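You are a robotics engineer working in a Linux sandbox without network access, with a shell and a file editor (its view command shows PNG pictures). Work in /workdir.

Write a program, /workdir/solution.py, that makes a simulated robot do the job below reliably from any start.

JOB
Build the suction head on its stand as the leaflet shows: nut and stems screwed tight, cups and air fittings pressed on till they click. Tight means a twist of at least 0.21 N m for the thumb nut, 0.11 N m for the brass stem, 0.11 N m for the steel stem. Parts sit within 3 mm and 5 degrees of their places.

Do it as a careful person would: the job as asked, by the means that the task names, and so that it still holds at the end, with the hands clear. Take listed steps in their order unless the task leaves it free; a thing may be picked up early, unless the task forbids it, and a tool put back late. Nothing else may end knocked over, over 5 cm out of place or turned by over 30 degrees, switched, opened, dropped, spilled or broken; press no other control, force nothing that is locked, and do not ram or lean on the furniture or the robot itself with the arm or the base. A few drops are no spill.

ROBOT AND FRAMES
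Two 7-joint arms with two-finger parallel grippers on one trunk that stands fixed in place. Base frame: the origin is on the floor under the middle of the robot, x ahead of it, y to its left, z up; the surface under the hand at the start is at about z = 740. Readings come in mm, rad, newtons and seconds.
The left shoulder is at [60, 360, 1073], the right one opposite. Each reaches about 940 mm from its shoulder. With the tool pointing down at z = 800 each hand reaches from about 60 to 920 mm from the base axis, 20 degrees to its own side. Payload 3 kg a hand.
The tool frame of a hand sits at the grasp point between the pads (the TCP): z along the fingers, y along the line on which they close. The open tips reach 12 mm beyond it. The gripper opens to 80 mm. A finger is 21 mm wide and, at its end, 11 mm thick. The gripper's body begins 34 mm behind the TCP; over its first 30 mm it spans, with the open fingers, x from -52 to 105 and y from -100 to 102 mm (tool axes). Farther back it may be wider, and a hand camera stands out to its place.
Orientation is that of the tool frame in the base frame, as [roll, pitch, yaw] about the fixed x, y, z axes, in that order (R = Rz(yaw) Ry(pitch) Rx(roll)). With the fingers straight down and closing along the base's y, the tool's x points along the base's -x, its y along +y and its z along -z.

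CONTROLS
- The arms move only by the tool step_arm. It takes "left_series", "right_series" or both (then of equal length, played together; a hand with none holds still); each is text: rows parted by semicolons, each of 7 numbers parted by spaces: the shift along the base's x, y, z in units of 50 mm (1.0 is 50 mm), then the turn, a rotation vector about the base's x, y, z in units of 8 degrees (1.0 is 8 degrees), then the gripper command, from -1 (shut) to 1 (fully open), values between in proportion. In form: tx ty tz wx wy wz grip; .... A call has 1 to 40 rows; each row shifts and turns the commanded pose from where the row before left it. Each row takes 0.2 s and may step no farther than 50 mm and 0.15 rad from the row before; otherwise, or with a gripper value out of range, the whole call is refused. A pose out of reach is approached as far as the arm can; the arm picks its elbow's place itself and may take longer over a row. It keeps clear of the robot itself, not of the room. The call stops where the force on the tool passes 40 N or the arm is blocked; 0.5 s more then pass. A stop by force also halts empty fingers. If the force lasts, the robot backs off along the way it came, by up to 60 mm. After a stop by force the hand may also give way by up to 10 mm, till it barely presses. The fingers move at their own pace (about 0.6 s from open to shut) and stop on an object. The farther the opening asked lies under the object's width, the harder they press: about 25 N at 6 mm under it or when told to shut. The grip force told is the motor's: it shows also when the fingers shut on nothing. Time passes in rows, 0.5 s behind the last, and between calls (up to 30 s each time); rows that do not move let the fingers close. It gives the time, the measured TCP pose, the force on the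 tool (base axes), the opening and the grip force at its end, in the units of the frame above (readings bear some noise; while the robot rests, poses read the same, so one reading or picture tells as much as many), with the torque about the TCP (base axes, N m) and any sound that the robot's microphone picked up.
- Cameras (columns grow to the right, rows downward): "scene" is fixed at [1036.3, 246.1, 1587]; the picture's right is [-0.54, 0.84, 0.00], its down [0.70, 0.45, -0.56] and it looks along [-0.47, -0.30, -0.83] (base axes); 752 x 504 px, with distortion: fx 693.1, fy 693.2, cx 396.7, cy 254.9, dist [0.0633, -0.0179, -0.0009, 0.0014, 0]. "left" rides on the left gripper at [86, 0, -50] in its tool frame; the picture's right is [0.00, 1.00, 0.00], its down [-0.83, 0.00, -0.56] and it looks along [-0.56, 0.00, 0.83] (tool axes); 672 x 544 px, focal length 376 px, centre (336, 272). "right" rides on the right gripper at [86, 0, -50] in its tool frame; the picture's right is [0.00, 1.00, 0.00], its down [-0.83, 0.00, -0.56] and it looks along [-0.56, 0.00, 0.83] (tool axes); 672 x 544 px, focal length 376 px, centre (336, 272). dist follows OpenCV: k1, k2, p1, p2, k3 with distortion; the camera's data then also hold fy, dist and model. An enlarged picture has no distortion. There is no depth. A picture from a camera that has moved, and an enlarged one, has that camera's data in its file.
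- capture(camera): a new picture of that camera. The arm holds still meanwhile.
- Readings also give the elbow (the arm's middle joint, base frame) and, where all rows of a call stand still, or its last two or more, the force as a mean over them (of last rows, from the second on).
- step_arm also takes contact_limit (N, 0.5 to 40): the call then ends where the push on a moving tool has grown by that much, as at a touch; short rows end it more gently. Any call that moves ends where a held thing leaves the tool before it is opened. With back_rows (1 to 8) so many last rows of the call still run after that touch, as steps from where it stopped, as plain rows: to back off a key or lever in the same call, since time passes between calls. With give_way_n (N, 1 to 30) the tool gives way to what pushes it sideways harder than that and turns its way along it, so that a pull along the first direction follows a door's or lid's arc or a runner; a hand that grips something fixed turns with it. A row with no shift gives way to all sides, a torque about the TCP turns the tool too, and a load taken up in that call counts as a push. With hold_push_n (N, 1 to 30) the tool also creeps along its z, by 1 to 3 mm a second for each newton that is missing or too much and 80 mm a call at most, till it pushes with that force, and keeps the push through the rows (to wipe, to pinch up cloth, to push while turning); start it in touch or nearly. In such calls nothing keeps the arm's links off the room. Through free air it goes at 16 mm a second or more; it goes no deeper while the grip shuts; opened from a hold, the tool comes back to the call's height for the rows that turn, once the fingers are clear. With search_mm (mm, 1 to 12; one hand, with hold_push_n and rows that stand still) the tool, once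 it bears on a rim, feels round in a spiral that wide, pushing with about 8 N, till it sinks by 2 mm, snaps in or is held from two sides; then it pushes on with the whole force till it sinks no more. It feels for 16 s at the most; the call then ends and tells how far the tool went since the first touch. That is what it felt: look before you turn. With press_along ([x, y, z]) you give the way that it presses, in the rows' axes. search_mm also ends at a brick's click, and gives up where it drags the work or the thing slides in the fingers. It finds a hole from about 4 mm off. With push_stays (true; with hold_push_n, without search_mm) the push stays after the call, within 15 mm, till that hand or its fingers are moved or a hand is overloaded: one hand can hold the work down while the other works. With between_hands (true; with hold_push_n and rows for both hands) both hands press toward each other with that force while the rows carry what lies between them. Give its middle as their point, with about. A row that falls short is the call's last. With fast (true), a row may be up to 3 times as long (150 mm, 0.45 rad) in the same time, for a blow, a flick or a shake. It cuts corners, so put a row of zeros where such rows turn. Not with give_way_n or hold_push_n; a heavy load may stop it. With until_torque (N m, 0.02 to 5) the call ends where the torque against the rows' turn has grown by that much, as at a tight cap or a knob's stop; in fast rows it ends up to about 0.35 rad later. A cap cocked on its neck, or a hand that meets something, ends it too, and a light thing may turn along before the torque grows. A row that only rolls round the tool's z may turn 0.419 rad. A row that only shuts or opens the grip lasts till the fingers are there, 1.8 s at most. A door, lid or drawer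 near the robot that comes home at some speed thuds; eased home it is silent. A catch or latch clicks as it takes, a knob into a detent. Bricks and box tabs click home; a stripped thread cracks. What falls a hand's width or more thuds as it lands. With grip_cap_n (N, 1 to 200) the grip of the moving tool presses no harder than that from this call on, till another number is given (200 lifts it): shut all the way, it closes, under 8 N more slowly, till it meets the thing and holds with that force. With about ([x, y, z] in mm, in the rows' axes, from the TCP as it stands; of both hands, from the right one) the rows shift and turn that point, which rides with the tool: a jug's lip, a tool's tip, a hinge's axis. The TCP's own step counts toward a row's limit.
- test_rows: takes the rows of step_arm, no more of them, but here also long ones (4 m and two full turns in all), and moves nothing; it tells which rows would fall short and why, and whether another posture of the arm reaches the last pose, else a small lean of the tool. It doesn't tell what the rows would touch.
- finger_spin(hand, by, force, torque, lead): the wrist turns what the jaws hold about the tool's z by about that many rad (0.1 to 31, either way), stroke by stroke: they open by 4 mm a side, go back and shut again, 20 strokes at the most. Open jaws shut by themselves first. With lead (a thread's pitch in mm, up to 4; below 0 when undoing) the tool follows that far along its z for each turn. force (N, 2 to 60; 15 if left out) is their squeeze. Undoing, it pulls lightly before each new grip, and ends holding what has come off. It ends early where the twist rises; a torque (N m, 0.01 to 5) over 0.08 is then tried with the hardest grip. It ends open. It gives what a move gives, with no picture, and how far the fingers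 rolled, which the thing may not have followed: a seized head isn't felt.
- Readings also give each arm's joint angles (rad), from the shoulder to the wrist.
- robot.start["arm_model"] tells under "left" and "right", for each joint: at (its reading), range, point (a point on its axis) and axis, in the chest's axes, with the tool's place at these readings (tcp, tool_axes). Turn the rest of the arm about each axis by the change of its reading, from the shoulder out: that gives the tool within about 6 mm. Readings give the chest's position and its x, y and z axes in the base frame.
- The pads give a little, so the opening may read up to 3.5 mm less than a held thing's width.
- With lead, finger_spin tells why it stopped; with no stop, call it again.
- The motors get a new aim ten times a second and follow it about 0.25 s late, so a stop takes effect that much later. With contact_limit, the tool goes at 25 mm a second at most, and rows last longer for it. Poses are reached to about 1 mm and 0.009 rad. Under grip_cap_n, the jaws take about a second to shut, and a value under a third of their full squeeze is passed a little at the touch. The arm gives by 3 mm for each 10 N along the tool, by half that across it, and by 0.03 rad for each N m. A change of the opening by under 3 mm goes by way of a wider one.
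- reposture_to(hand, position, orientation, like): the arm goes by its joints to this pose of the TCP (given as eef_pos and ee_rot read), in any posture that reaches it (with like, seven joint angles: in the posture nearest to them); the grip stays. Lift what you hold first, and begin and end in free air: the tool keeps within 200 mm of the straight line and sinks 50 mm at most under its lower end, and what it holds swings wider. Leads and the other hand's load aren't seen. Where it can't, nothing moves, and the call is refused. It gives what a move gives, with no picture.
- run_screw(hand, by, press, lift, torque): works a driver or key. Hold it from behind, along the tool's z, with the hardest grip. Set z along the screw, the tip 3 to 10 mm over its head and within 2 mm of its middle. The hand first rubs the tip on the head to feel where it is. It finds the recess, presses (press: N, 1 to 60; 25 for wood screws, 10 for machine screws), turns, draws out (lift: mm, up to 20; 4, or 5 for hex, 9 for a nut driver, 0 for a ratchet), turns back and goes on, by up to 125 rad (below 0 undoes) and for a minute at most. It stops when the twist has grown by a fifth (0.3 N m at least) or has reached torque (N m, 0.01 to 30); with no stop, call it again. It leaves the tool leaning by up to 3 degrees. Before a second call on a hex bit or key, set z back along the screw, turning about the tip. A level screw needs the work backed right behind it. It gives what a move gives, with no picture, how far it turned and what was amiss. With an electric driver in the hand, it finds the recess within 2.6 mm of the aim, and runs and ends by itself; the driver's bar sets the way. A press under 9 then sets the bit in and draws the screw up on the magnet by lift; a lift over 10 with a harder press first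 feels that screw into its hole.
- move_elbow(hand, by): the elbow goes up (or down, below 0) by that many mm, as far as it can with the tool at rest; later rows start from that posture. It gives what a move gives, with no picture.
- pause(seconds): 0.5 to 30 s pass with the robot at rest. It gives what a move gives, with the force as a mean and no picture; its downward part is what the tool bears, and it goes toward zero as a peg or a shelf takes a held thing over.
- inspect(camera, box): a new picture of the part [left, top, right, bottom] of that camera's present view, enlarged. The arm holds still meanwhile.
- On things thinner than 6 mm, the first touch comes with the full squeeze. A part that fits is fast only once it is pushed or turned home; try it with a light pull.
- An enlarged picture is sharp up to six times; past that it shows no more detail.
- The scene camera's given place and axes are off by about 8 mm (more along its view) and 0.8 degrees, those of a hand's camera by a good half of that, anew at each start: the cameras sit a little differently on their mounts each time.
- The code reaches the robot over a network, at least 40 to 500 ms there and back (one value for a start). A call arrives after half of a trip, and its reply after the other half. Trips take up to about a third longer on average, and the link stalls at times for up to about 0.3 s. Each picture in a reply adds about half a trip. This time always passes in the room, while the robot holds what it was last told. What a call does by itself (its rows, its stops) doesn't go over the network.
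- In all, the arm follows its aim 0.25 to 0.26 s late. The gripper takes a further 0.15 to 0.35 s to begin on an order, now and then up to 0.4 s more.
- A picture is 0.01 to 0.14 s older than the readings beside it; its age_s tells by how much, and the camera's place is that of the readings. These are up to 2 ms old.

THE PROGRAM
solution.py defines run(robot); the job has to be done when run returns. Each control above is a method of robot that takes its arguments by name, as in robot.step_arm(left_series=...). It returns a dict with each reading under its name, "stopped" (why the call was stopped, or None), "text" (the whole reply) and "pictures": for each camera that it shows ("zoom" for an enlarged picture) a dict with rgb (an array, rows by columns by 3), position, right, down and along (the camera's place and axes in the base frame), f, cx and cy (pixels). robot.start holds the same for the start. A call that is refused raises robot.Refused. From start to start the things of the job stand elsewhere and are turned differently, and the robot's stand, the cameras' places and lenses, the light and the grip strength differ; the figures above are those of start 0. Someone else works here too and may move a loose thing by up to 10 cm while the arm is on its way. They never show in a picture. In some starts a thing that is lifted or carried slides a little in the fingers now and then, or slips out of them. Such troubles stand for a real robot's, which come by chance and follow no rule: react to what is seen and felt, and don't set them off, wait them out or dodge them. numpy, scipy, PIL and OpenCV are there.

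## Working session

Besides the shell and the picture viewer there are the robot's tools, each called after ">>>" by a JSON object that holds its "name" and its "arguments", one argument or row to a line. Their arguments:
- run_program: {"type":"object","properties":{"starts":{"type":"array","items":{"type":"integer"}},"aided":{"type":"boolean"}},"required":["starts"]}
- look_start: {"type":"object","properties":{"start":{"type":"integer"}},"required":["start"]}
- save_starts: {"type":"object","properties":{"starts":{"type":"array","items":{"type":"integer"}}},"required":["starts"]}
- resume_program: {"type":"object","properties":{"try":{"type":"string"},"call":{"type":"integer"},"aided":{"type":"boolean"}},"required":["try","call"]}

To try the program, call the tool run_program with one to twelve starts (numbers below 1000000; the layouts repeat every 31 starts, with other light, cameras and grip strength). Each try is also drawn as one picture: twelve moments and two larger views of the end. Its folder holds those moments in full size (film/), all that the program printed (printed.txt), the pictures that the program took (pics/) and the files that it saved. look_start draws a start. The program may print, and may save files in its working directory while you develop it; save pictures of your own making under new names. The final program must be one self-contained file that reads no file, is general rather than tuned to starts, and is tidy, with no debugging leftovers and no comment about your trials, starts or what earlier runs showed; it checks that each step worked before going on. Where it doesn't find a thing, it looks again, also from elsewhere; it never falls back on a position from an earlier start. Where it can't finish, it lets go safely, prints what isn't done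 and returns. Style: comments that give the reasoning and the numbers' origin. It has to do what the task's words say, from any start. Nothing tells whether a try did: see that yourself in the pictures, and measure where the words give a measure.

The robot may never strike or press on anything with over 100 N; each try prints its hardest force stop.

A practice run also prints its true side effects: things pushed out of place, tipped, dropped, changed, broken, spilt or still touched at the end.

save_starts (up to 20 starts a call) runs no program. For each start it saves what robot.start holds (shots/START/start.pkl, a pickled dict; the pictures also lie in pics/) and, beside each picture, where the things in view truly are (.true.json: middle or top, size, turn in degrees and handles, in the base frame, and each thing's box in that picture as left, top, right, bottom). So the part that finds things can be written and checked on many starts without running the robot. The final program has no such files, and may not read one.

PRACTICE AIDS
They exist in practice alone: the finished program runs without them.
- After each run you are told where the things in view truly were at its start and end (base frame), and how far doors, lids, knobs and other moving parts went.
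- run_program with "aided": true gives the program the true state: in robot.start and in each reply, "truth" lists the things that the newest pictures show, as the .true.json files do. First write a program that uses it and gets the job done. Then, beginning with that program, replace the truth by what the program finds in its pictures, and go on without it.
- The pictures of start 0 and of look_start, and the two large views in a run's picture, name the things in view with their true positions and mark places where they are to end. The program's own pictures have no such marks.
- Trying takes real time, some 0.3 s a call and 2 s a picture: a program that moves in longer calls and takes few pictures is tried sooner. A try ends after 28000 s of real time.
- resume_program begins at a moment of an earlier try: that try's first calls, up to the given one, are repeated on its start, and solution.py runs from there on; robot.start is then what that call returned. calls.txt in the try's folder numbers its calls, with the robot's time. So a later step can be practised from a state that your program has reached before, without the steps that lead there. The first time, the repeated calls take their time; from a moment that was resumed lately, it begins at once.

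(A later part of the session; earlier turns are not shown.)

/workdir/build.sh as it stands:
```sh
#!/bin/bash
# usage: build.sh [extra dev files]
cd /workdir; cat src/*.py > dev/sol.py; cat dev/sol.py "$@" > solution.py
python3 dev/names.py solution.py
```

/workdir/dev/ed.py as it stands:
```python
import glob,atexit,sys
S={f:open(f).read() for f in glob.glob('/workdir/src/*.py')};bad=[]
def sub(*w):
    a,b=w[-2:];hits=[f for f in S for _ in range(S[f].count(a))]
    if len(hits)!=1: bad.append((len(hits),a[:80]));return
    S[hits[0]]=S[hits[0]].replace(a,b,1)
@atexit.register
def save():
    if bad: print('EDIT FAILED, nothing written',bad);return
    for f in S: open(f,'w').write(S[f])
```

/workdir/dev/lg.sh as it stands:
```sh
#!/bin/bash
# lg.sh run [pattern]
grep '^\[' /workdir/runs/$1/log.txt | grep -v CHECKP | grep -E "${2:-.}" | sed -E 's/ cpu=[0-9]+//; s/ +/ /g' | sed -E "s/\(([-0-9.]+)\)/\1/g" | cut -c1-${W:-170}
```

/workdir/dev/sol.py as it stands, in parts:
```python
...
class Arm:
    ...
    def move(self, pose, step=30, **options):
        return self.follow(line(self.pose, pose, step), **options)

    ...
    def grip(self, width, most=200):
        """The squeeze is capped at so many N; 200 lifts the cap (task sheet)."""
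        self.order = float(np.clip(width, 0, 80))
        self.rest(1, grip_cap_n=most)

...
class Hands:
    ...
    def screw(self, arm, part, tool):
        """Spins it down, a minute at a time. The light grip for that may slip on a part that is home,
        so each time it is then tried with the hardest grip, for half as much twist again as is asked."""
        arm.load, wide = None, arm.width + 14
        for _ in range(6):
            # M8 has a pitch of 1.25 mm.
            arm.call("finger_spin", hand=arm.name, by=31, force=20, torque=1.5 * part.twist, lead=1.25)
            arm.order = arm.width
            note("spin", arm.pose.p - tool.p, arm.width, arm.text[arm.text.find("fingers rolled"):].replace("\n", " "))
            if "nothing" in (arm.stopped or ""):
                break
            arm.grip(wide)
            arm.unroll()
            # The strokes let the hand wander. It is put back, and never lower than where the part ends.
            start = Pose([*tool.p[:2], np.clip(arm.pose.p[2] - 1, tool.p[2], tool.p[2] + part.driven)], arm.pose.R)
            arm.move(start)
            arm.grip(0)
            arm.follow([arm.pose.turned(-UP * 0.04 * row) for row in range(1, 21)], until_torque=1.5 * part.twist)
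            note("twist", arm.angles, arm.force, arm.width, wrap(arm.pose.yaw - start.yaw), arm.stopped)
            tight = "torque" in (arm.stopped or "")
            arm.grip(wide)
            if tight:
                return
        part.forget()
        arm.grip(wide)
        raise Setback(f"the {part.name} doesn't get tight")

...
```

```bash
cd /workdir; cat dev/tx.sh; dev/tx.sh 038_start91 79 87 | cut -c1-330; echo; dev/tx.sh 038_start100 184 185| cut -c1-330;  dev/tx.sh 038_start100 282 284| cut -c1-330; dev/tx.sh 038_start105 235 237| cut -c1-330
```

```text
#!/bin/bash
# tx.sh run from to [side]
python3 - "$@" <<'P'
import sys,re
run,a,b=sys.argv[1],int(sys.argv[2]),int(sys.argv[3])
for blk in ('\n'+open(f'/workdir/runs/{run}/texts.txt').read()).split('\n#')[1:]:
    L=blk.strip().split('\n');n=int(L[0].split()[0])
    if a<=n<=b:
        side='right' if 'right' in L[0] else 'left';o='left' if side=='right' else 'right'
        print('#'+re.sub(r"'\w+_series': '([^']*)'",lambda m:'rows '+(m.group(1).split('...')[-1] if '...' in m.group(1) else m.group(1).replace('0.00000','0')),L[0]),' | '.join(l.replace(side+'_','').replace('; the commanded pose','~').split('~')[0] for l in L[1:] if not l.startswith((o+'_','chest',o+' joints',side+' joints')) and not any(k in l for k in('elbow:','joint angles','_moment:' if len(sys.argv)<5 else 'zz'))))
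P
#79 step_arm {rows x6, 'contact_limit': 6} time_s: 169.8 | eef_pos: [495.1, 25.4, 788.1] | ee_rot: [3.14, 0.002, -1.046] | contact_force: [-0.7, 0.0, -0.6] | gripper_width: 35.9 | finger_force: 0.1
#80 step_arm {rows x5, 'contact_limit': 3} time_s: 171.4 | eef_pos: [494.7, 25.3, 779.8] | ee_rot: [3.14, 0.002, -1.046] | contact_force: [0.3, 0.4, 0.0] | gripper_width: 35.9 | finger_force: 0.0
#81 step_arm {rows 0 0 0 0 0 0 -1.00000, 'grip_cap_n': 200} time_s: 172.6 | eef_pos: [496.4, 25.9, 780.0] | ee_rot: [-3.142, 0.0, -1.047] | contact_force: [3.6, 2.7, -0.3] | mean force: [2.67, 0.97, -0.23] | gripper_width: 20.5 | finger_force: 32.2
#82 step_arm {rows x6, 'contact_limit': 15} time_s: 174.1 | eef_pos: [496.2, 25.8, 793.0] | ee_rot: [-3.142, 0.002, -1.047] | contact_force: [5.2, 1.1, -0.8] | gripper_width: 20.5 | finger_force: 32.7 | stopped in row 3 (left hand): the force on the tool changed by as much as was asked
#83 step_arm {rows x5, 'contact_limit': 15} time_s: 175.6 | eef_pos: [496.2, 24.8, 800.7] | ee_rot: [-3.142, 0.0, -1.049] | contact_force: [6.3, -0.8, -2.1] | gripper_width: 20.5 | finger_force: 33.1 | stopped in row 2 (left hand): the force on the tool changed by as much as was asked
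#84 step_arm {rows x4, 'contact_limit': 15} time_s: 176.8 | eef_pos: [496.1, 24.9, 804.1] | ee_rot: [-3.142, 0.002, -1.047] | contact_force: [4.5, 1.3, -1.7] | gripper_width: 20.5 | finger_force: 32.9 | stopped in row 2 (left hand): the force on the tool changed by as much as was asked
#85 step_arm {rows x4, 'contact_limit': 15} time_s: 178.2 | eef_pos: [495.1, 25.6, 814.1] | ee_rot: [3.14, 0.005, -1.046] | contact_force: [0.3, -1.4, -1.6] | gripper_width: 20.4 | finger_force: 33.0 | stopped in row 3 (left hand): the force on the tool changed by as much as was asked
#86 step_arm {rows x3, 'contact_limit': 15} time_s: 179.7 | eef_pos: [494.5, 25.0, 831.1] | ee_rot: [3.14, 0.002, -1.047] | contact_force: [0.1, -0.7, 0.3] | gripper_width: 20.4 | finger_force: 32.5
#87 step_arm {rows x23} time_s: 185.4 | eef_pos: [550.5, -59.2, 820.6] | ee_rot: [-3.136, -0.004, 1.567] | contact_force: [0.1, 0.0, -1.0] | gripper_width: 20.4 | finger_force: 32.3

#184 step_arm {rows x6, 'contact_limit': 6} time_s: 361.1 | eef_pos: [740.4, 58.1, 763.7] | ee_rot: [3.136, 0.002, 2.354] | contact_force: [0.6, -0.5, 1.5] | gripper_width: 42.6 | finger_force: 0.0
#185 step_arm {rows x4, 'contact_limit': 3} time_s: 362.6 | eef_pos: [741.0, 58.6, 763.2] | ee_rot: [3.136, 0.0, 2.354] | contact_force: [0.7, -0.7, 1.3] | gripper_width: 42.6 | finger_force: 0.0 | stopped in row 4 (left hand): the force on the tool changed by as much as was asked
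#282 step_arm {rows x20, 'until_torque': 0.165} time_s: 899.3 | eef_pos: [468.8, 51.4, 834.9] | ee_rot: [-3.138, -0.007, 0.333] | contact_force: [-0.3, -0.4, 0.5] | gripper_width: 16.6 | finger_force: 27.7
#283 step_arm {rows 0 0 0 0 0 0 -0.23750, 'grip_cap_n': 200} time_s: 900.8 | eef_pos: [469.1, 50.7, 834.9] | ee_rot: [-3.138, -0.007, 0.333] | contact_force: [0.1, -0.7, 0.0] | mean force: [-0.06, 0.16, -0.28] | gripper_width: 30.7 | finger_force: 0.0
#284 finger_spin {'hand': 'left', 'by': 31, 'force': 20, 'torque': 0.165, 'lead': 1.25} time_s: 902.8 | eef_pos: [469.1, 50.7, 835.0] | ee_rot: [-3.138, -0.007, 0.333] | contact_force: [-0.7, -0.3, 0.4] | gripper_width: 16.7 | finger_force: 19.9 | fingers rolled: 0.0 | strokes: 0 | stopped: the grip shut on nothing
#235 step_arm {rows x20, 'until_torque': 0.165} time_s: 717.6 | eef_pos: [596.0, 32.7, 836.4] | ee_rot: [-3.138, 0.007, 0.506] | contact_force: [-2.6, -0.5, 1.7] | gripper_width: 20.8 | finger_force: 27.2
#236 step_arm {rows 0 0 0 0 0 0 -0.13250, 'grip_cap_n': 200} time_s: 719.3 | eef_pos: [596.8, 33.1, 836.3] | ee_rot: [-3.138, 0.007, 0.508] | contact_force: [0.6, -0.2, 0.8] | mean force: [-1.09, -0.9, 0.14] | gripper_width: 34.9 | finger_force: 0.1
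#237 finger_spin {'hand': 'left', 'by': 31, 'force': 20, 'torque': 0.165, 'lead': 1.25} time_s: 721.4 | eef_pos: [596.7, 33.0, 836.3] | ee_rot: [-3.138, 0.007, 0.508] | contact_force: [0.2, -0.1, 0.5] | gripper_width: 21.1 | finger_force: 15.3 | fingers rolled: 0.0 | strokes: 0 | stopped: the grip shut on nothing
```

```bash
cd /workdir/dev; cat > e.py <<'E'
from ed import *
sub('''            if "nothing" in (arm.stopped or ""):
                break
            arm.grip(wide)
''','''            arm.grip(wide)
''')
sub('''            arm.move(start)
            arm.grip(0)
''','''            arm.move(start)
            arm.grip(0)
            if arm.width < 3:
                break
''')
E
python3 e.py; cd ..; ./build.sh dev/harness.py; cat > dev/chk.sh <<'E'
#!/bin/bash
# chk.sh batch: sounds and setbacks of each try
for r in /workdir/runs/$1_start*; do echo "== $(basename $r): $(grep -c . $r/calls.txt) calls; $(grep -o 'heard:.*' $r/texts.txt | sed 's/heard: //' | cut -c1-28 | tr '\n' '|')"; grep "SETBACK\|CRASH" $r/log.txt | sed -E 's/ t=[0-9]+ cpu=[0-9]+//; s/SETBACK //' | cut -c1-70 | head -${2:-8} | tr '\n' ';'; echo; done
E
chmod +x dev/chk.sh
```

```text
(no output)
```

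>>> {"name": "run_program", "arguments": {
  "starts": [125,126,127,128,129,131,133,134,136,137,139,150]
}}

```text
start 125: the program ran to its end; ended at 1008 s after 331 calls; force stops 0; side effects: none; picture: runs/039_start125/film.png
truly, at the start (base frame, mm): tool flange middle [883.0, 70.0, 772.0], turned 130.0 degrees; spacer middle [797.0, 71.0, 747.0], turned -89.0 degrees; tool arm middle [811.0, -84.0, 745.0], turned 20.0 degrees; thick washer middle [627.0, -46.0, 744.0], turned -150.0 degrees; brass stem middle [604.0, 58.0, 780.0], turned 81.0 degrees; suction cup middle [634.0, -165.0, 753.0], turned 11.0 degrees; steel stem middle [557.0, 27.0, 780.0], turned -50.0 degrees; suction cup middle [491.0, -79.0, 769.0], turned 43.0 degrees; air fitting middle [395.0, -178.0, 754.0], turned 14.0 degrees; air fitting middle [358.0, 130.0, 754.0], turned 96.0 degrees; thumb nut middle [550.0, 127.0, 749.0], turned -2.0 degrees; leaflet middle [603.0, -352.0, 873.0], turned -169.0 degrees
truly, at the end (base frame, mm): tool flange middle [685.0, 50.0, 802.0], turned 179.0 degrees; spacer middle [685.0, 50.0, 795.0], turned -2.0 degrees; tool arm middle [609.0, 50.0, 807.0], turned -180.0 degrees; thick washer middle [685.0, 50.0, 816.0], turned -150.0 degrees; brass stem middle [595.0, 50.0, 834.0], turned 7.0 degrees; suction cup middle [595.0, 50.0, 869.0], turned 26.0 degrees; steel stem middle [519.0, 49.0, 834.0], turned 107.0 degrees; suction cup middle [519.0, 49.0, 869.0], turned 59.0 degrees; air fitting middle [557.0, 50.0, 819.0], turned 75.0 degrees; air fitting middle [633.0, 50.0, 819.0], turned -173.0 degrees; thumb nut middle [685.0, 50.0, 829.0], turned -28.0 degrees; leaflet middle [603.0, -352.0, 873.0], turned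 -169.0 degrees
The suction head is built.

start 126: the program ran to its end; ended at 1063 s after 338 calls; force stops 0; side effects: none; picture: runs/039_start126/film.png
truly, at the start (base frame, mm): tool flange middle [630.0, 126.0, 772.0], turned 38.0 degrees; spacer middle [805.0, 10.0, 747.0], turned -124.0 degrees; tool arm middle [826.0, -137.0, 745.0], turned 13.0 degrees; thick washer middle [893.0, 75.0, 744.0], turned -147.0 degrees; brass stem middle [620.0, -34.0, 770.0], turned 177.0 degrees; suction cup middle [452.0, 49.0, 753.0], turned 71.0 degrees; steel stem middle [523.0, 120.0, 770.0], turned -117.0 degrees; suction cup middle [734.0, -163.0, 763.0], turned 147.0 degrees; air fitting middle [368.0, -10.0, 754.0], turned -31.0 degrees; air fitting middle [570.0, 45.0, 764.0], turned -18.0 degrees; thumb nut middle [437.0, 105.0, 749.0], turned 30.0 degrees; leaflet middle [590.0, -356.0, 873.0], turned -176.0 degrees
truly, at the end (base frame, mm): tool flange middle [685.0, 50.0, 802.0], turned 0.0 degrees; spacer middle [686.0, 50.0, 795.0], turned -1.0 degrees; tool arm middle [609.0, 50.0, 807.0], turned -180.0 degrees; thick washer middle [685.0, 50.0, 816.0], turned -38.0 degrees; brass stem middle [596.0, 50.0, 834.0], turned 178.0 degrees; suction cup middle [596.0, 50.0, 869.0], turned 147.0 degrees; steel stem middle [520.0, 50.0, 834.0], turned -117.0 degrees; suction cup middle [520.0, 50.0, 869.0], turned 162.0 degrees; air fitting middle [634.0, 50.0, 819.0], turned 59.0 degrees; air fitting middle [558.0, 50.0, 819.0], turned 148.0 degrees; thumb nut middle [685.0, 50.0, 829.0], turned -25.0 degrees; leaflet middle [590.0, -356.0, 873.0], turned -176.0 degrees
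The suction head is built.

start 127: the program ran to its end; ended at 1043 s after 328 calls; force stops 0; side effects: none; picture: runs/039_start127/film.png
truly, at the start (base frame, mm): tool flange middle [708.0, -51.0, 772.0], turned 19.0 degrees; spacer middle [722.0, 125.0, 747.0], turned 153.0 degrees; tool arm middle [766.0, -134.0, 745.0], turned 179.0 degrees; thick washer middle [779.0, 41.0, 744.0], turned 3.0 degrees; brass stem middle [345.0, -106.0, 770.0], turned -17.0 degrees; suction cup middle [464.0, -172.0, 753.0], turned 169.0 degrees; steel stem middle [445.0, 110.0, 770.0], turned 107.0 degrees; suction cup middle [615.0, -138.0, 753.0], turned -72.0 degrees; air fitting middle [617.0, -26.0, 754.0], turned 94.0 degrees; air fitting middle [379.0, -191.0, 754.0], turned -18.0 degrees; thumb nut middle [854.0, -40.0, 749.0], turned -154.0 degrees; leaflet middle [566.0, -320.0, 873.0], turned 178.0 degrees; seal carton middle [925.0, -375.0, 755.0], turned -178.0 degrees
truly, at the end (base frame, mm): tool flange middle [685.0, 50.0, 802.0], turned -1.0 degrees; spacer middle [685.0, 50.0, 795.0], turned 178.0 degrees; tool arm middle [609.0, 49.0, 807.0], turned -180.0 degrees; thick washer middle [685.0, 50.0, 816.0], turned 85.0 degrees; brass stem middle [596.0, 49.0, 834.0], turned 13.0 degrees; suction cup middle [596.0, 49.0, 869.0], turned -176.0 degrees; steel stem middle [520.0, 49.0, 834.0], turned 109.0 degrees; suction cup middle [520.0, 49.0, 869.0], turned -57.0 degrees; air fitting middle [558.0, 49.0, 819.0], turned 110.0 degrees; air fitting middle [634.0, 49.0, 819.0], turned -152.0 degrees; thumb nut middle [685.0, 50.0, 829.0], turned 72.0 degrees; leaflet middle [566.0, -320.0, 873.0], turned 178.0 degrees
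The suction head is built.

start 128: the program ran to its end; ended at 1121 s after 344 calls; force stops 0; side effects: none; picture: runs/039_start128/film.png
truly, at the start (base frame, mm): tool flange middle [776.0, 47.0, 772.0], turned -125.0 degrees; spacer middle [883.0, 60.0, 747.0], turned -105.0 degrees; tool arm middle [819.0, -158.0, 745.0], turned -12.0 degrees; thick washer middle [602.0, 140.0, 744.0], turned -7.0 degrees; brass stem middle [520.0, 44.0, 780.0], turned 61.0 degrees; suction cup middle [681.0, -85.0, 753.0], turned 122.0 degrees; steel stem middle [628.0, -186.0, 770.0], turned 47.0 degrees; suction cup middle [297.0, -60.0, 753.0], turned 161.0 degrees; air fitting middle [603.0, -56.0, 754.0], turned 17.0 degrees; air fitting middle [555.0, -73.0, 754.0], turned 0.0 degrees; thumb nut middle [694.0, 116.0, 749.0], turned 47.0 degrees; leaflet middle [535.0, -353.0, 873.0], turned 178.0 degrees; seal carton middle [875.0, -375.0, 755.0], turned -178.0 degrees
truly, at the end (base frame, mm): tool flange middle [635.0, 50.0, 802.0], turned 179.0 degrees; spacer middle [635.0, 50.0, 795.0], turned -1.0 degrees; tool arm middle [559.0, 50.0, 807.0], turned 180.0 degrees; thick washer middle [635.0, 50.0, 816.0], turned -7.0 degrees; brass stem middle [545.0, 50.0, 834.0], turned -148.0 degrees; suction cup middle [545.0, 50.0, 869.0], turned 121.0 degrees; steel stem middle [469.0, 51.0, 834.0], turned 69.0 degrees; suction cup middle [469.0, 51.0, 869.0], turned -124.0 degrees; air fitting middle [583.0, 50.0, 819.0], turned 92.0 degrees; air fitting middle [507.0, 51.0, 819.0], turned -76.0 degrees; thumb nut middle [635.0, 50.0, 829.0], turned 52.0 degrees; leaflet middle [535.0, -353.0, 873.0], turned 178.0 degrees
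The suction head is built.

start 129: the program ran to its end; ended at 1097 s after 339 calls; force stops 0; side effects: none; picture: runs/039_start129/film.png
truly, at the start (base frame, mm): tool flange middle [507.0, 186.0, 772.0], turned -19.0 degrees; spacer middle [808.0, 194.0, 747.0], turned 125.0 degrees; tool arm middle [690.0, -52.0, 745.0], turned -136.0 degrees; thick washer middle [536.0, 22.0, 744.0], turned 151.0 degrees; brass stem middle [875.0, 175.0, 770.0], turned 96.0 degrees; suction cup middle [603.0, 257.0, 753.0], turned 24.0 degrees; steel stem middle [622.0, 43.0, 770.0], turned -57.0 degrees; suction cup middle [636.0, -44.0, 753.0], turned -89.0 degrees; air fitting middle [423.0, -30.0, 754.0], turned -3.0 degrees; air fitting middle [394.0, -68.0, 754.0], turned -30.0 degrees; thumb nut middle [696.0, 79.0, 749.0], turned 96.0 degrees; leaflet middle [788.0, -182.0, 873.0], turned -132.0 degrees
truly, at the end (base frame, mm): tool flange middle [591.0, 167.0, 802.0], turned 44.0 degrees; spacer middle [591.0, 167.0, 795.0], turned -137.0 degrees; tool arm middle [537.0, 112.0, 807.0], turned -135.0 degrees; thick washer middle [591.0, 167.0, 816.0], turned 144.0 degrees; brass stem middle [527.0, 103.0, 834.0], turned -174.0 degrees; suction cup middle [527.0, 103.0, 869.0], turned 8.0 degrees; steel stem middle [474.0, 49.0, 834.0], turned -52.0 degrees; suction cup middle [474.0, 49.0, 869.0], turned -29.0 degrees; air fitting middle [500.0, 76.0, 819.0], turned -17.0 degrees; air fitting middle [554.0, 130.0, 819.0], turned 105.0 degrees; thumb nut middle [591.0, 167.0, 829.0], turned 91.0 degrees
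The suction head is built.

start 131: the program ran to its end; ended at 1189 s after 354 calls; force stops 0; side effects: none; picture: runs/039_start131/film.png
truly, at the start (base frame, mm): tool flange middle [877.0, 48.0, 772.0], turned -158.0 degrees; spacer middle [601.0, -73.0, 747.0], turned -29.0 degrees; tool arm middle [680.0, -157.0, 745.0], turned 176.0 degrees; thick washer middle [780.0, 160.0, 744.0], turned -43.0 degrees; brass stem middle [558.0, 8.0, 761.0], turned -137.0 degrees; suction cup middle [426.0, -8.0, 753.0], turned 54.0 degrees; steel stem middle [364.0, 2.0, 770.0], turned -54.0 degrees; suction cup middle [711.0, -155.0, 763.0], turned 179.0 degrees; air fitting middle [315.0, -125.0, 754.0], turned -116.0 degrees; air fitting middle [384.0, -155.0, 754.0], turned 45.0 degrees; thumb nut middle [741.0, 59.0, 749.0], turned 45.0 degrees; leaflet middle [550.0, -368.0, 873.0], turned -168.0 degrees; seal carton middle [875.0, -375.0, 755.0], turned -178.0 degrees; seal carton middle [872.0, -432.0, 755.0], turned 177.0 degrees; seal carton middle [875.0, -489.0, 755.0], turned -179.0 degrees
truly, at the end (base frame, mm): tool flange middle [635.0, 50.0, 802.0], turned -1.0 degrees; spacer middle [635.0, 49.0, 795.0], turned -1.0 degrees; tool arm middle [559.0, 50.0, 807.0], turned 180.0 degrees; thick washer middle [636.0, 49.0, 816.0], turned 37.0 degrees; brass stem middle [546.0, 50.0, 834.0], turned 19.0 degrees; suction cup middle [546.0, 50.0, 869.0], turned 68.0 degrees; steel stem middle [470.0, 50.0, 834.0], turned -24.0 degrees; suction cup middle [470.0, 50.0, 869.0], turned -136.0 degrees; air fitting middle [508.0, 50.0, 819.0], turned -27.0 degrees; air fitting middle [584.0, 50.0, 819.0], turned 135.0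 degrees; thumb nut middle [635.0, 50.0, 829.0], turned 76.0 degrees; leaflet middle [550.0, -368.0, 873.0], turned -168.0 degrees
The suction head is built.

start 133: the program ran to its end; ended at 1052 s after 325 calls; force stops 0; side effects: none; picture: runs/039_start133/film.png
truly, at the start (base frame, mm): tool flange middle [875.0, -33.0, 772.0], turned -24.0 degrees; spacer middle [765.0, -115.0, 747.0], turned 161.0 degrees; tool arm middle [659.0, -207.0, 745.0], turned -172.0 degrees; thick washer middle [759.0, -28.0, 744.0], turned -94.0 degrees; brass stem middle [596.0, -82.0, 770.0], turned -81.0 degrees; suction cup middle [582.0, -149.0, 753.0], turned 92.0 degrees; steel stem middle [443.0, 15.0, 780.0], turned -157.0 degrees; suction cup middle [370.0, -165.0, 769.0], turned 37.0 degrees; air fitting middle [456.0, 78.0, 754.0], turned 177.0 degrees; air fitting middle [325.0, -298.0, 754.0], turned -88.0 degrees; thumb nut middle [740.0, 35.0, 749.0], turned -114.0 degrees; leaflet middle [577.0, -412.0, 873.0], turned 166.0 degrees
truly, at the end (base frame, mm): tool flange middle [635.0, 0.0, 802.0], turned 179.0 degrees; spacer middle [635.0, -1.0, 795.0], turned -1.0 degrees; tool arm middle [559.0, -1.0, 807.0], turned -180.0 degrees; thick washer middle [635.0, -1.0, 816.0], turned -63.0 degrees; brass stem middle [545.0, -1.0, 834.0], turned -80.0 degrees; suction cup middle [545.0, -1.0, 869.0], turned 108.0 degrees; steel stem middle [469.0, -2.0, 834.0], turned 163.0 degrees; suction cup middle [469.0, -2.0, 869.0], turned 54.0 degrees; air fitting middle [507.0, -2.0, 819.0], turned -93.0 degrees; air fitting middle [583.0, -1.0, 819.0], turned 153.0 degrees; thumb nut middle [635.0, 0.0, 829.0], turned -122.0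 degrees; leaflet middle [577.0, -412.0, 873.0], turned 166.0 degrees
The suction head is built.

start 134: the program ran to its end; ended at 1178 s after 368 calls; force stops 0; side effects: none; picture: runs/039_start134/film.png
truly, at the start (base frame, mm): tool flange middle [774.0, -2.0, 772.0], turned 65.0 degrees; spacer middle [869.0, -24.0, 747.0], turned 71.0 degrees; tool arm middle [634.0, -166.0, 745.0], turned -1.0 degrees; thick washer middle [577.0, -99.0, 744.0], turned 165.0 degrees; brass stem middle [476.0, -72.0, 770.0], turned -105.0 degrees; suction cup middle [581.0, 6.0, 762.0], turned -149.0 degrees; steel stem middle [480.0, -224.0, 770.0], turned 172.0 degrees; suction cup middle [296.0, -124.0, 753.0], turned 149.0 degrees; air fitting middle [350.0, -51.0, 754.0], turned -53.0 degrees; air fitting middle [391.0, -219.0, 754.0], turned -79.0 degrees; thumb nut middle [796.0, -93.0, 749.0], turned -80.0 degrees; leaflet middle [542.0, -389.0, 873.0], turned 170.0 degrees
truly, at the end (base frame, mm): tool flange middle [635.0, 0.0, 802.0], turned 179.0 degrees; spacer middle [634.0, 0.0, 795.0], turned -2.0 degrees; tool arm middle [558.0, 1.0, 807.0], turned 180.0 degrees; thick washer middle [635.0, 0.0, 816.0], turned 143.0 degrees; brass stem middle [545.0, 1.0, 834.0], turned -104.0 degrees; suction cup middle [545.0, 1.0, 869.0], turned -93.0 degrees; steel stem middle [469.0, 1.0, 834.0], turned -163.0 degrees; suction cup middle [469.0, 1.0, 869.0], turned -151.0 degrees; air fitting middle [583.0, 0.0, 819.0], turned 52.0 degrees; air fitting middle [507.0, 1.0, 819.0], turned 73.0 degrees; thumb nut middle [635.0, 0.0, 829.0], turned -89.0 degrees; leaflet middle [542.0, -389.0, 873.0], turned 170.0 degrees
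The suction head is built.

start 136: the program ran to its end; ended at 1423 s after 434 calls; force stops 0; side effects: none; picture: runs/039_start136/film.png
truly, at the start (base frame, mm): tool flange middle [673.0, -34.0, 772.0], turned 5.0 degrees; spacer middle [790.0, 109.0, 747.0], turned 43.0 degrees; tool arm middle [836.0, -27.0, 745.0], turned -129.0 degrees; thick washer middle [821.0, 191.0, 744.0], turned -155.0 degrees; brass stem middle [603.0, 161.0, 751.0], turned -135.0 degrees; suction cup middle [795.0, -56.0, 763.0], turned -114.0 degrees; steel stem middle [742.0, -2.0, 770.0], turned 33.0 degrees; suction cup middle [858.0, -19.0, 763.0], turned 107.0 degrees; air fitting middle [653.0, -239.0, 754.0], turned -38.0 degrees; air fitting middle [479.0, -204.0, 754.0], turned 58.0 degrees; thumb nut middle [747.0, 246.0, 749.0], turned -147.0 degrees; leaflet middle [884.0, -276.0, 873.0], turned -130.0 degrees
truly, at the end (base frame, mm): tool flange middle [661.0, 95.0, 802.0], turned 45.0 degrees; spacer middle [756.0, 103.0, 752.0], turned -72.0 degrees; tool arm middle [836.0, -27.0, 745.0], turned -129.0 degrees; thick washer middle [821.0, 191.0, 744.0], turned -155.0 degrees; brass stem middle [603.0, 161.0, 751.0], turned -135.0 degrees; suction cup middle [795.0, -56.0, 763.0], turned -114.0 degrees; steel stem middle [742.0, -2.0, 770.0], turned 33.0 degrees; suction cup middle [858.0, -19.0, 763.0], turned 107.0 degrees; air fitting middle [653.0, -239.0, 754.0], turned -38.0 degrees; air fitting middle [479.0, -204.0, 754.0], turned 58.0 degrees; thumb nut middle [747.0, 246.0, 749.0], turned -147.0 degrees
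Giving up: the spacer is nowhere to be seen.
Not done: spacer, tool arm, washer, thumb nut, brass stem, steel stem, black cup, orange cup, inner air fitting, outer air fitting

start 137: the program ran to its end; ended at 1038 s after 321 calls; force stops 0; side effects: none; picture: runs/039_start137/film.png
truly, at the start (base frame, mm): tool flange middle [791.0, 293.0, 772.0], turned -51.0 degrees; spacer middle [691.0, 343.0, 747.0], turned 141.0 degrees; tool arm middle [781.0, 67.0, 745.0], turned -146.0 degrees; thick washer middle [672.0, -33.0, 744.0], turned 105.0 degrees; brass stem middle [527.0, 80.0, 780.0], turned 49.0 degrees; suction cup middle [627.0, 56.0, 753.0], turned -123.0 degrees; steel stem middle [443.0, 39.0, 780.0], turned -71.0 degrees; suction cup middle [832.0, 79.0, 763.0], turned 135.0 degrees; air fitting middle [585.0, -197.0, 754.0], turned 66.0 degrees; air fitting middle [445.0, -16.0, 754.0], turned 72.0 degrees; thumb nut middle [657.0, 257.0, 749.0], turned -166.0 degrees; leaflet middle [802.0, -172.0, 873.0], turned -138.0 degrees
truly, at the end (base frame, mm): tool flange middle [590.0, 166.0, 802.0], turned 44.0 degrees; spacer middle [590.0, 166.0, 795.0], turned -136.0 degrees; tool arm middle [536.0, 112.0, 807.0], turned -135.0 degrees; thick washer middle [591.0, 166.0, 816.0], turned 120.0 degrees; brass stem middle [527.0, 102.0, 834.0], turned 124.0 degrees; suction cup middle [527.0, 102.0, 869.0], turned -3.0 degrees; steel stem middle [473.0, 49.0, 834.0], turned -37.0 degrees; suction cup middle [473.0, 49.0, 869.0], turned -120.0 degrees; air fitting middle [554.0, 129.0, 819.0], turned -84.0 degrees; air fitting middle [500.0, 75.0, 819.0], turned 131.0 degrees; thumb nut middle [590.0, 166.0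, 829.0], turned -170.0 degrees
The suction head is built.

start 139: the program ran to its end; ended at 1003 s after 325 calls; force stops 0; side effects: none; picture: runs/039_start139/film.png
truly, at the start (base frame, mm): tool flange middle [874.0, 191.0, 772.0], turned -12.0 degrees; spacer middle [636.0, 71.0, 747.0], turned -121.0 degrees; tool arm middle [785.0, 51.0, 745.0], turned -120.0 degrees; thick washer middle [720.0, 349.0, 744.0], turned 24.0 degrees; brass stem middle [671.0, -69.0, 770.0], turned -109.0 degrees; suction cup middle [613.0, 244.0, 752.0], turned -75.0 degrees; steel stem middle [403.0, -62.0, 770.0], turned 122.0 degrees; suction cup middle [458.0, -178.0, 753.0], turned 141.0 degrees; air fitting middle [555.0, -214.0, 754.0], turned -108.0 degrees; air fitting middle [426.0, -125.0, 754.0], turned 4.0 degrees; thumb nut middle [382.0, 50.0, 749.0], turned 42.0 degrees; leaflet middle [833.0, -176.0, 873.0], turned -127.0 degrees
truly, at the end (base frame, mm): tool flange middle [591.0, 166.0, 802.0], turned 44.0 degrees; spacer middle [590.0, 166.0, 795.0], turned -136.0 degrees; tool arm middle [536.0, 113.0, 807.0], turned -135.0 degrees; thick washer middle [590.0, 167.0, 816.0], turned 9.0 degrees; brass stem middle [527.0, 103.0, 834.0], turned -110.0 degrees; suction cup middle [527.0, 103.0, 869.0], turned 142.0 degrees; steel stem middle [473.0, 49.0, 834.0], turned 144.0 degrees; suction cup middle [473.0, 49.0, 869.0], turned 171.0 degrees; air fitting middle [554.0, 130.0, 819.0], turned 57.0 degrees; air fitting middle [500.0, 76.0, 819.0], turned -27.0 degrees; thumb nut middle [591.0, 166.0, 829.0], turned 7.0 degrees
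The suction head is built.

start 150: the program ran to its end; ended at 1067 s after 340 calls; force stops 0; side effects: none; picture: runs/039_start150/film.png
truly, at the start (base frame, mm): tool flange middle [861.0, -7.0, 772.0], turned -14.0 degrees; spacer middle [750.0, 15.0, 747.0], turned 100.0 degrees; tool arm middle [702.0, -143.0, 745.0], turned 173.0 degrees; thick washer middle [550.0, -164.0, 744.0], turned 105.0 degrees; brass stem middle [581.0, -56.0, 770.0], turned -169.0 degrees; suction cup middle [597.0, 110.0, 752.0], turned 29.0 degrees; steel stem middle [569.0, 46.0, 780.0], turned -159.0 degrees; suction cup middle [373.0, -89.0, 769.0], turned 168.0 degrees; air fitting middle [543.0, -47.0, 754.0], turned 156.0 degrees; air fitting middle [343.0, 94.0, 754.0], turned -171.0 degrees; thumb nut middle [659.0, -50.0, 749.0], turned -35.0 degrees; leaflet middle [577.0, -356.0, 873.0], turned -171.0 degrees; seal carton middle [875.0, -375.0, 755.0], turned -178.0 degrees; seal carton middle [872.0, -432.0, 755.0], turned 177.0 degrees; seal carton middle [875.0, -489.0, 755.0], turned -179.0 degrees; filter carton middle [995.0, -375.0, 762.0], turned -178.0 degrees
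truly, at the end (base frame, mm): tool flange middle [635.0, 50.0, 802.0], turned -1.0 degrees; spacer middle [635.0, 50.0, 795.0], turned 179.0 degrees; tool arm middle [558.0, 49.0, 807.0], turned -180.0 degrees; thick washer middle [634.0, 49.0, 816.0], turned 130.0 degrees; brass stem middle [545.0, 49.0, 834.0], turned 177.0 degrees; suction cup middle [545.0, 49.0, 869.0], turned 10.0 degrees; steel stem middle [469.0, 49.0, 834.0], turned -173.0 degrees; suction cup middle [469.0, 49.0, 869.0], turned -162.0 degrees; air fitting middle [507.0, 49.0, 819.0], turned 156.0 degrees; air fitting middle [583.0, 49.0, 819.0], turned -79.0 degrees; thumb nut middle [635.0, 50.0, 829.0], turned -105.0 degrees; leaflet middle [577.0, -356.0, 873.0], turned -171.0 degrees
The suction head is built.
```

```bash
cd /workdir; cp -r src dev/src_ctx9; dev/chk.sh 039; W=190 dev/lg.sh 039_start136 | sed -n 18,60p
```

```text
== 039_start125: 331 calls; snap|snap|snap|snap|
[67] the hand met something beside the brass stem;
== 039_start126: 338 calls; snap|snap|snap|snap|
[35] the washer has slid in the fingers;
== 039_start127: 328 calls; snap|snap|snap|snap|
[289] the hand met something beside the outer air fitting;
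== 039_start128: 344 calls; snap|snap|snap|snap|
[69] the spacer has slid in the fingers;
== 039_start129: 339 calls; snap|snap|snap|snap|
[175] the brass stem isn't where it should be;
== 039_start131: 354 calls; snap|snap|snap|snap|
[143] the fingers didn't close on the washer as they should;[172] the hand met something beside the thumb nut;[331] the left hand fell short;
== 039_start133: 325 calls; snap|snap|snap|snap|

== 039_start134: 368 calls; snap|snap|snap|snap|

== 039_start136: 434 calls; 
[54] the spacer has slipped;[62] the spacer isn't where it should be;[70] the spacer isn't where it should be;[245] the spacer is nowhere to be seen;[433] the spacer is nowhere to be seen;
== 039_start137: 321 calls; snap|snap|snap|snap|
[50] the fingers didn't close on the spacer as they should;
== 039_start139: 325 calls; snap|snap|snap|snap|

== 039_start150: 340 calls; snap|snap|snap|snap|

[35 t=83] hold tool flange 0.000 [-0. 0. -0.33] -0.001 0.847 0.564 7.400
[35 t=83] hold tool flange -1.500 [-0. 0. -0.2] -0.002 0.861 0.553 7.400
[37 t=86] hold tool flange 0.000 [ 0. 0. -0.04] -0.000 0.797 0.582 7.400
[37 t=86] hold tool flange -1.500 [0. 0. 0.07] -0.000 0.806 0.582 7.400
[39 t=93] lower tool flange [ 0.22 -0.58 -0.23] [-0.3 0.3 -0.4] True
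[43 t=98] head [ 0.31 -0.44 0. ] 0.000 0.000 0.907
[44 t=98] sight tool flange [ 0.3 -0.4 0. ] 0.001 0.820 0.484
[44 t=98] plan spacer ('left', 0.29, ([ 0., 0., -1.]), 0, ([ 0. , 0. , 14.5]), (65.8, ([ 0., 0., 61.])), (65.8, ([ 0., 0., 61.])))
[46 t=107] sight spacer [-0.3 -0.15 -0. ] 0.006 0.973 0.635
[49 t=116] width 50.900 51.800 [-0.42 0.09 -0.11] 200
[51 t=119] hold spacer 0.000 [-0. 0. 0.1] -0.006 0.813 0.578 50.900
[54 t=130] SETBACK the spacer has slipped
[60 t=143] search spacer 0.485 [756.08 102.32 742.3 ] 0.000
[60 t=143] plan spacer ('left', 0.18, ([ 0., 0., -1.]), 0, ([ 0. , 0. , 14.5]), (65.8, ([ 0., 0., 61.])), (65.8, ([ 0., 0., 61.])))
[62 t=153] sight spacer [-6.17 -2.83 0. ] -0.003 0.251 0.372
[62 t=153] SETBACK the spacer isn't where it should be
[68 t=166] search spacer 0.411 [757.4 100.19 740.17] 0.000
[68 t=166] plan spacer ('left', 0.04, ([ 0., 0., -1.]), 0, ([ 0. , 0. , 14.5]), (65.8, ([ 0., 0., 61.])), (65.8, ([ 0., 0., 61.])))
[70 t=179] sight spacer [2.2 0.41 0. ] 0.044 0.285 0.401
[70 t=179] SETBACK the spacer isn't where it should be
[76 t=193] search spacer 0.358 [756.8 101.17 742.73] 0.000
[91 t=243] search spacer 0.364 [752.38 101.83 753.85] 0.502
[94 t=282] elbow [ 0.39 0.28 0.48 2.13 -0.31 0.65 -2.5 ] False None
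[98 t=290] search spacer 0.386 [ 399.8 -145.86 764.23] 1.546
[104 t=312] examined spacer [2.89 0.64 0.47] 1.546 1.511 0.357 0.266
[105 t=315] elbow [ 0.7 0.44 0.29 2.06 -0.35 0.55 -2.44] False None
[111 t=326] search spacer 0.192 [ 482.24 -219.6 799.19] 1.559
[126 t=348] search spacer 0.424 [322.22 -65.54 765.43] 1.655
[132 t=377] examined spacer [-6.46 4.83 -0.59] 1.655 1.620 0.155 0.190
[138 t=389] search spacer 0.292 [322.71 -88.47 764.27] 1.563
[153 t=414] search spacer 0.379 [ 488.84 -248.7 766.66] 1.613
[159 t=460] search spacer 0.380 [351.69 -96.78 763.32] 1.551
[165 t=478] search spacer 0.361 [ 512.12 -257.95 763.47] 1.579
[171 t=499] search spacer 0.000 None None
[177 t=525] search spacer 0.338 [541.97 14.88 776.72] 1.572
[190 t=577] calibrated right 0.810 [661.32 95.72 739.33] -2.354 [ 0.04 0.02 0.14 -0.01] [ 0.5 3.73 -7.8 ]
[196 t=590] search spacer 0.000 None None
[202 t=613] search spacer 0.000 None None
[208 t=630] search spacer 0.000 None None
[214 t=657] search spacer 0.280 [756.64 102.47 740.79] 0.000
[220 t=691] search spacer 0.000 None None
[226 t=708] search spacer 0.226 [791.01 -48.48 773.09] 1.556
[232 t=729] search spacer 0.000 None None
```

```bash
cd /workdir; cat dev/pics.py | head -30; python3 dev/pics.py 039_start136 56 58 60 62 70 74; dev/tx.sh 039_start136 52 55 | cut -c1-300
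```

```text
import sys,cv2,glob,numpy as np,re
def picture_of(run,call):
    t=[l for l in open(f'/workdir/runs/{run}/texts.txt') if re.match(r'#\d+ (inspect|capture)',l)]
    k=[int(l.split()[0][1:]) for l in t].index(call)
    fs=sorted(glob.glob(f'/workdir/runs/{run}/pics/*.png'),key=lambda f:int(f.split('/')[-1].split('_')[0]))
    fs=[f for f in fs if int(f.split('/')[-1].split('_')[0])>0]
    return fs[k+len(fs)-len(t)]
if __name__=='__main__':
    ims=[];run=None
    for a in sys.argv[1:]:
        if 'start' in a: run=a;continue
        im=cv2.resize(cv2.imread(picture_of(run,int(a))),(440,356),interpolation=cv2.INTER_AREA);im=(255*(im/255)**.7).astype('u1');cv2.putText(im,a,(4,16),0,.6,(0,255,255),2);ims.append(im)
    n=min(3,len(ims));ims+=[ims[0]*0]*(-len(ims)%n)
    cv2.imwrite('/workdir/v/a.png',np.vstack([np.hstack(ims[i:i+n]) for i in range(0,len(ims),n)]))
#52 step_arm {rows x28} time_s: 125.9 | eef_pos: [698.8, 99.9, 872.9] | ee_rot: [3.14, 0.004, 1.731] | contact_force: [-0.4, 0.7, -1.0] | gripper_width: 0.0 | finger_force: 14.6 | stopped in row 21 (left hand): the held thing left the tool
#53 pause {'seconds': 1.0} time_s: 127.9 | eef_pos: [699.0, 99.5, 873.3] | ee_rot: [3.138, 0.004, 1.73] | contact_force: [-0.1, 0.5, -1.1] | mean force: [-0.09, -0.02, 0.12] | gripper_width: 0.0 | finger_force: 14.8
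#54 step_arm {rows 0 0 0 0 0 0 -0.75000, 'grip_cap_n': 200} time_s: 129.6 | eef_pos: [699.1, 99.6, 873.4] | ee_rot: [3.138, 0.004, 1.731] | contact_force: [-0.3, -0.3, 0.2] | mean force: [0.13, -0.24, -0.16] | gripper_width: 10.0 | finger_force: 0.0
#55 step_arm {rows x14} time_s: 133.5 | eef_pos: [743.2, 102.1, 945.4] | ee_rot: [-3.136, -0.152, 0.054] | contact_force: [0.1, -0.4, -0.6] | gripper_width: 79.9 | finger_force: 0.1
```

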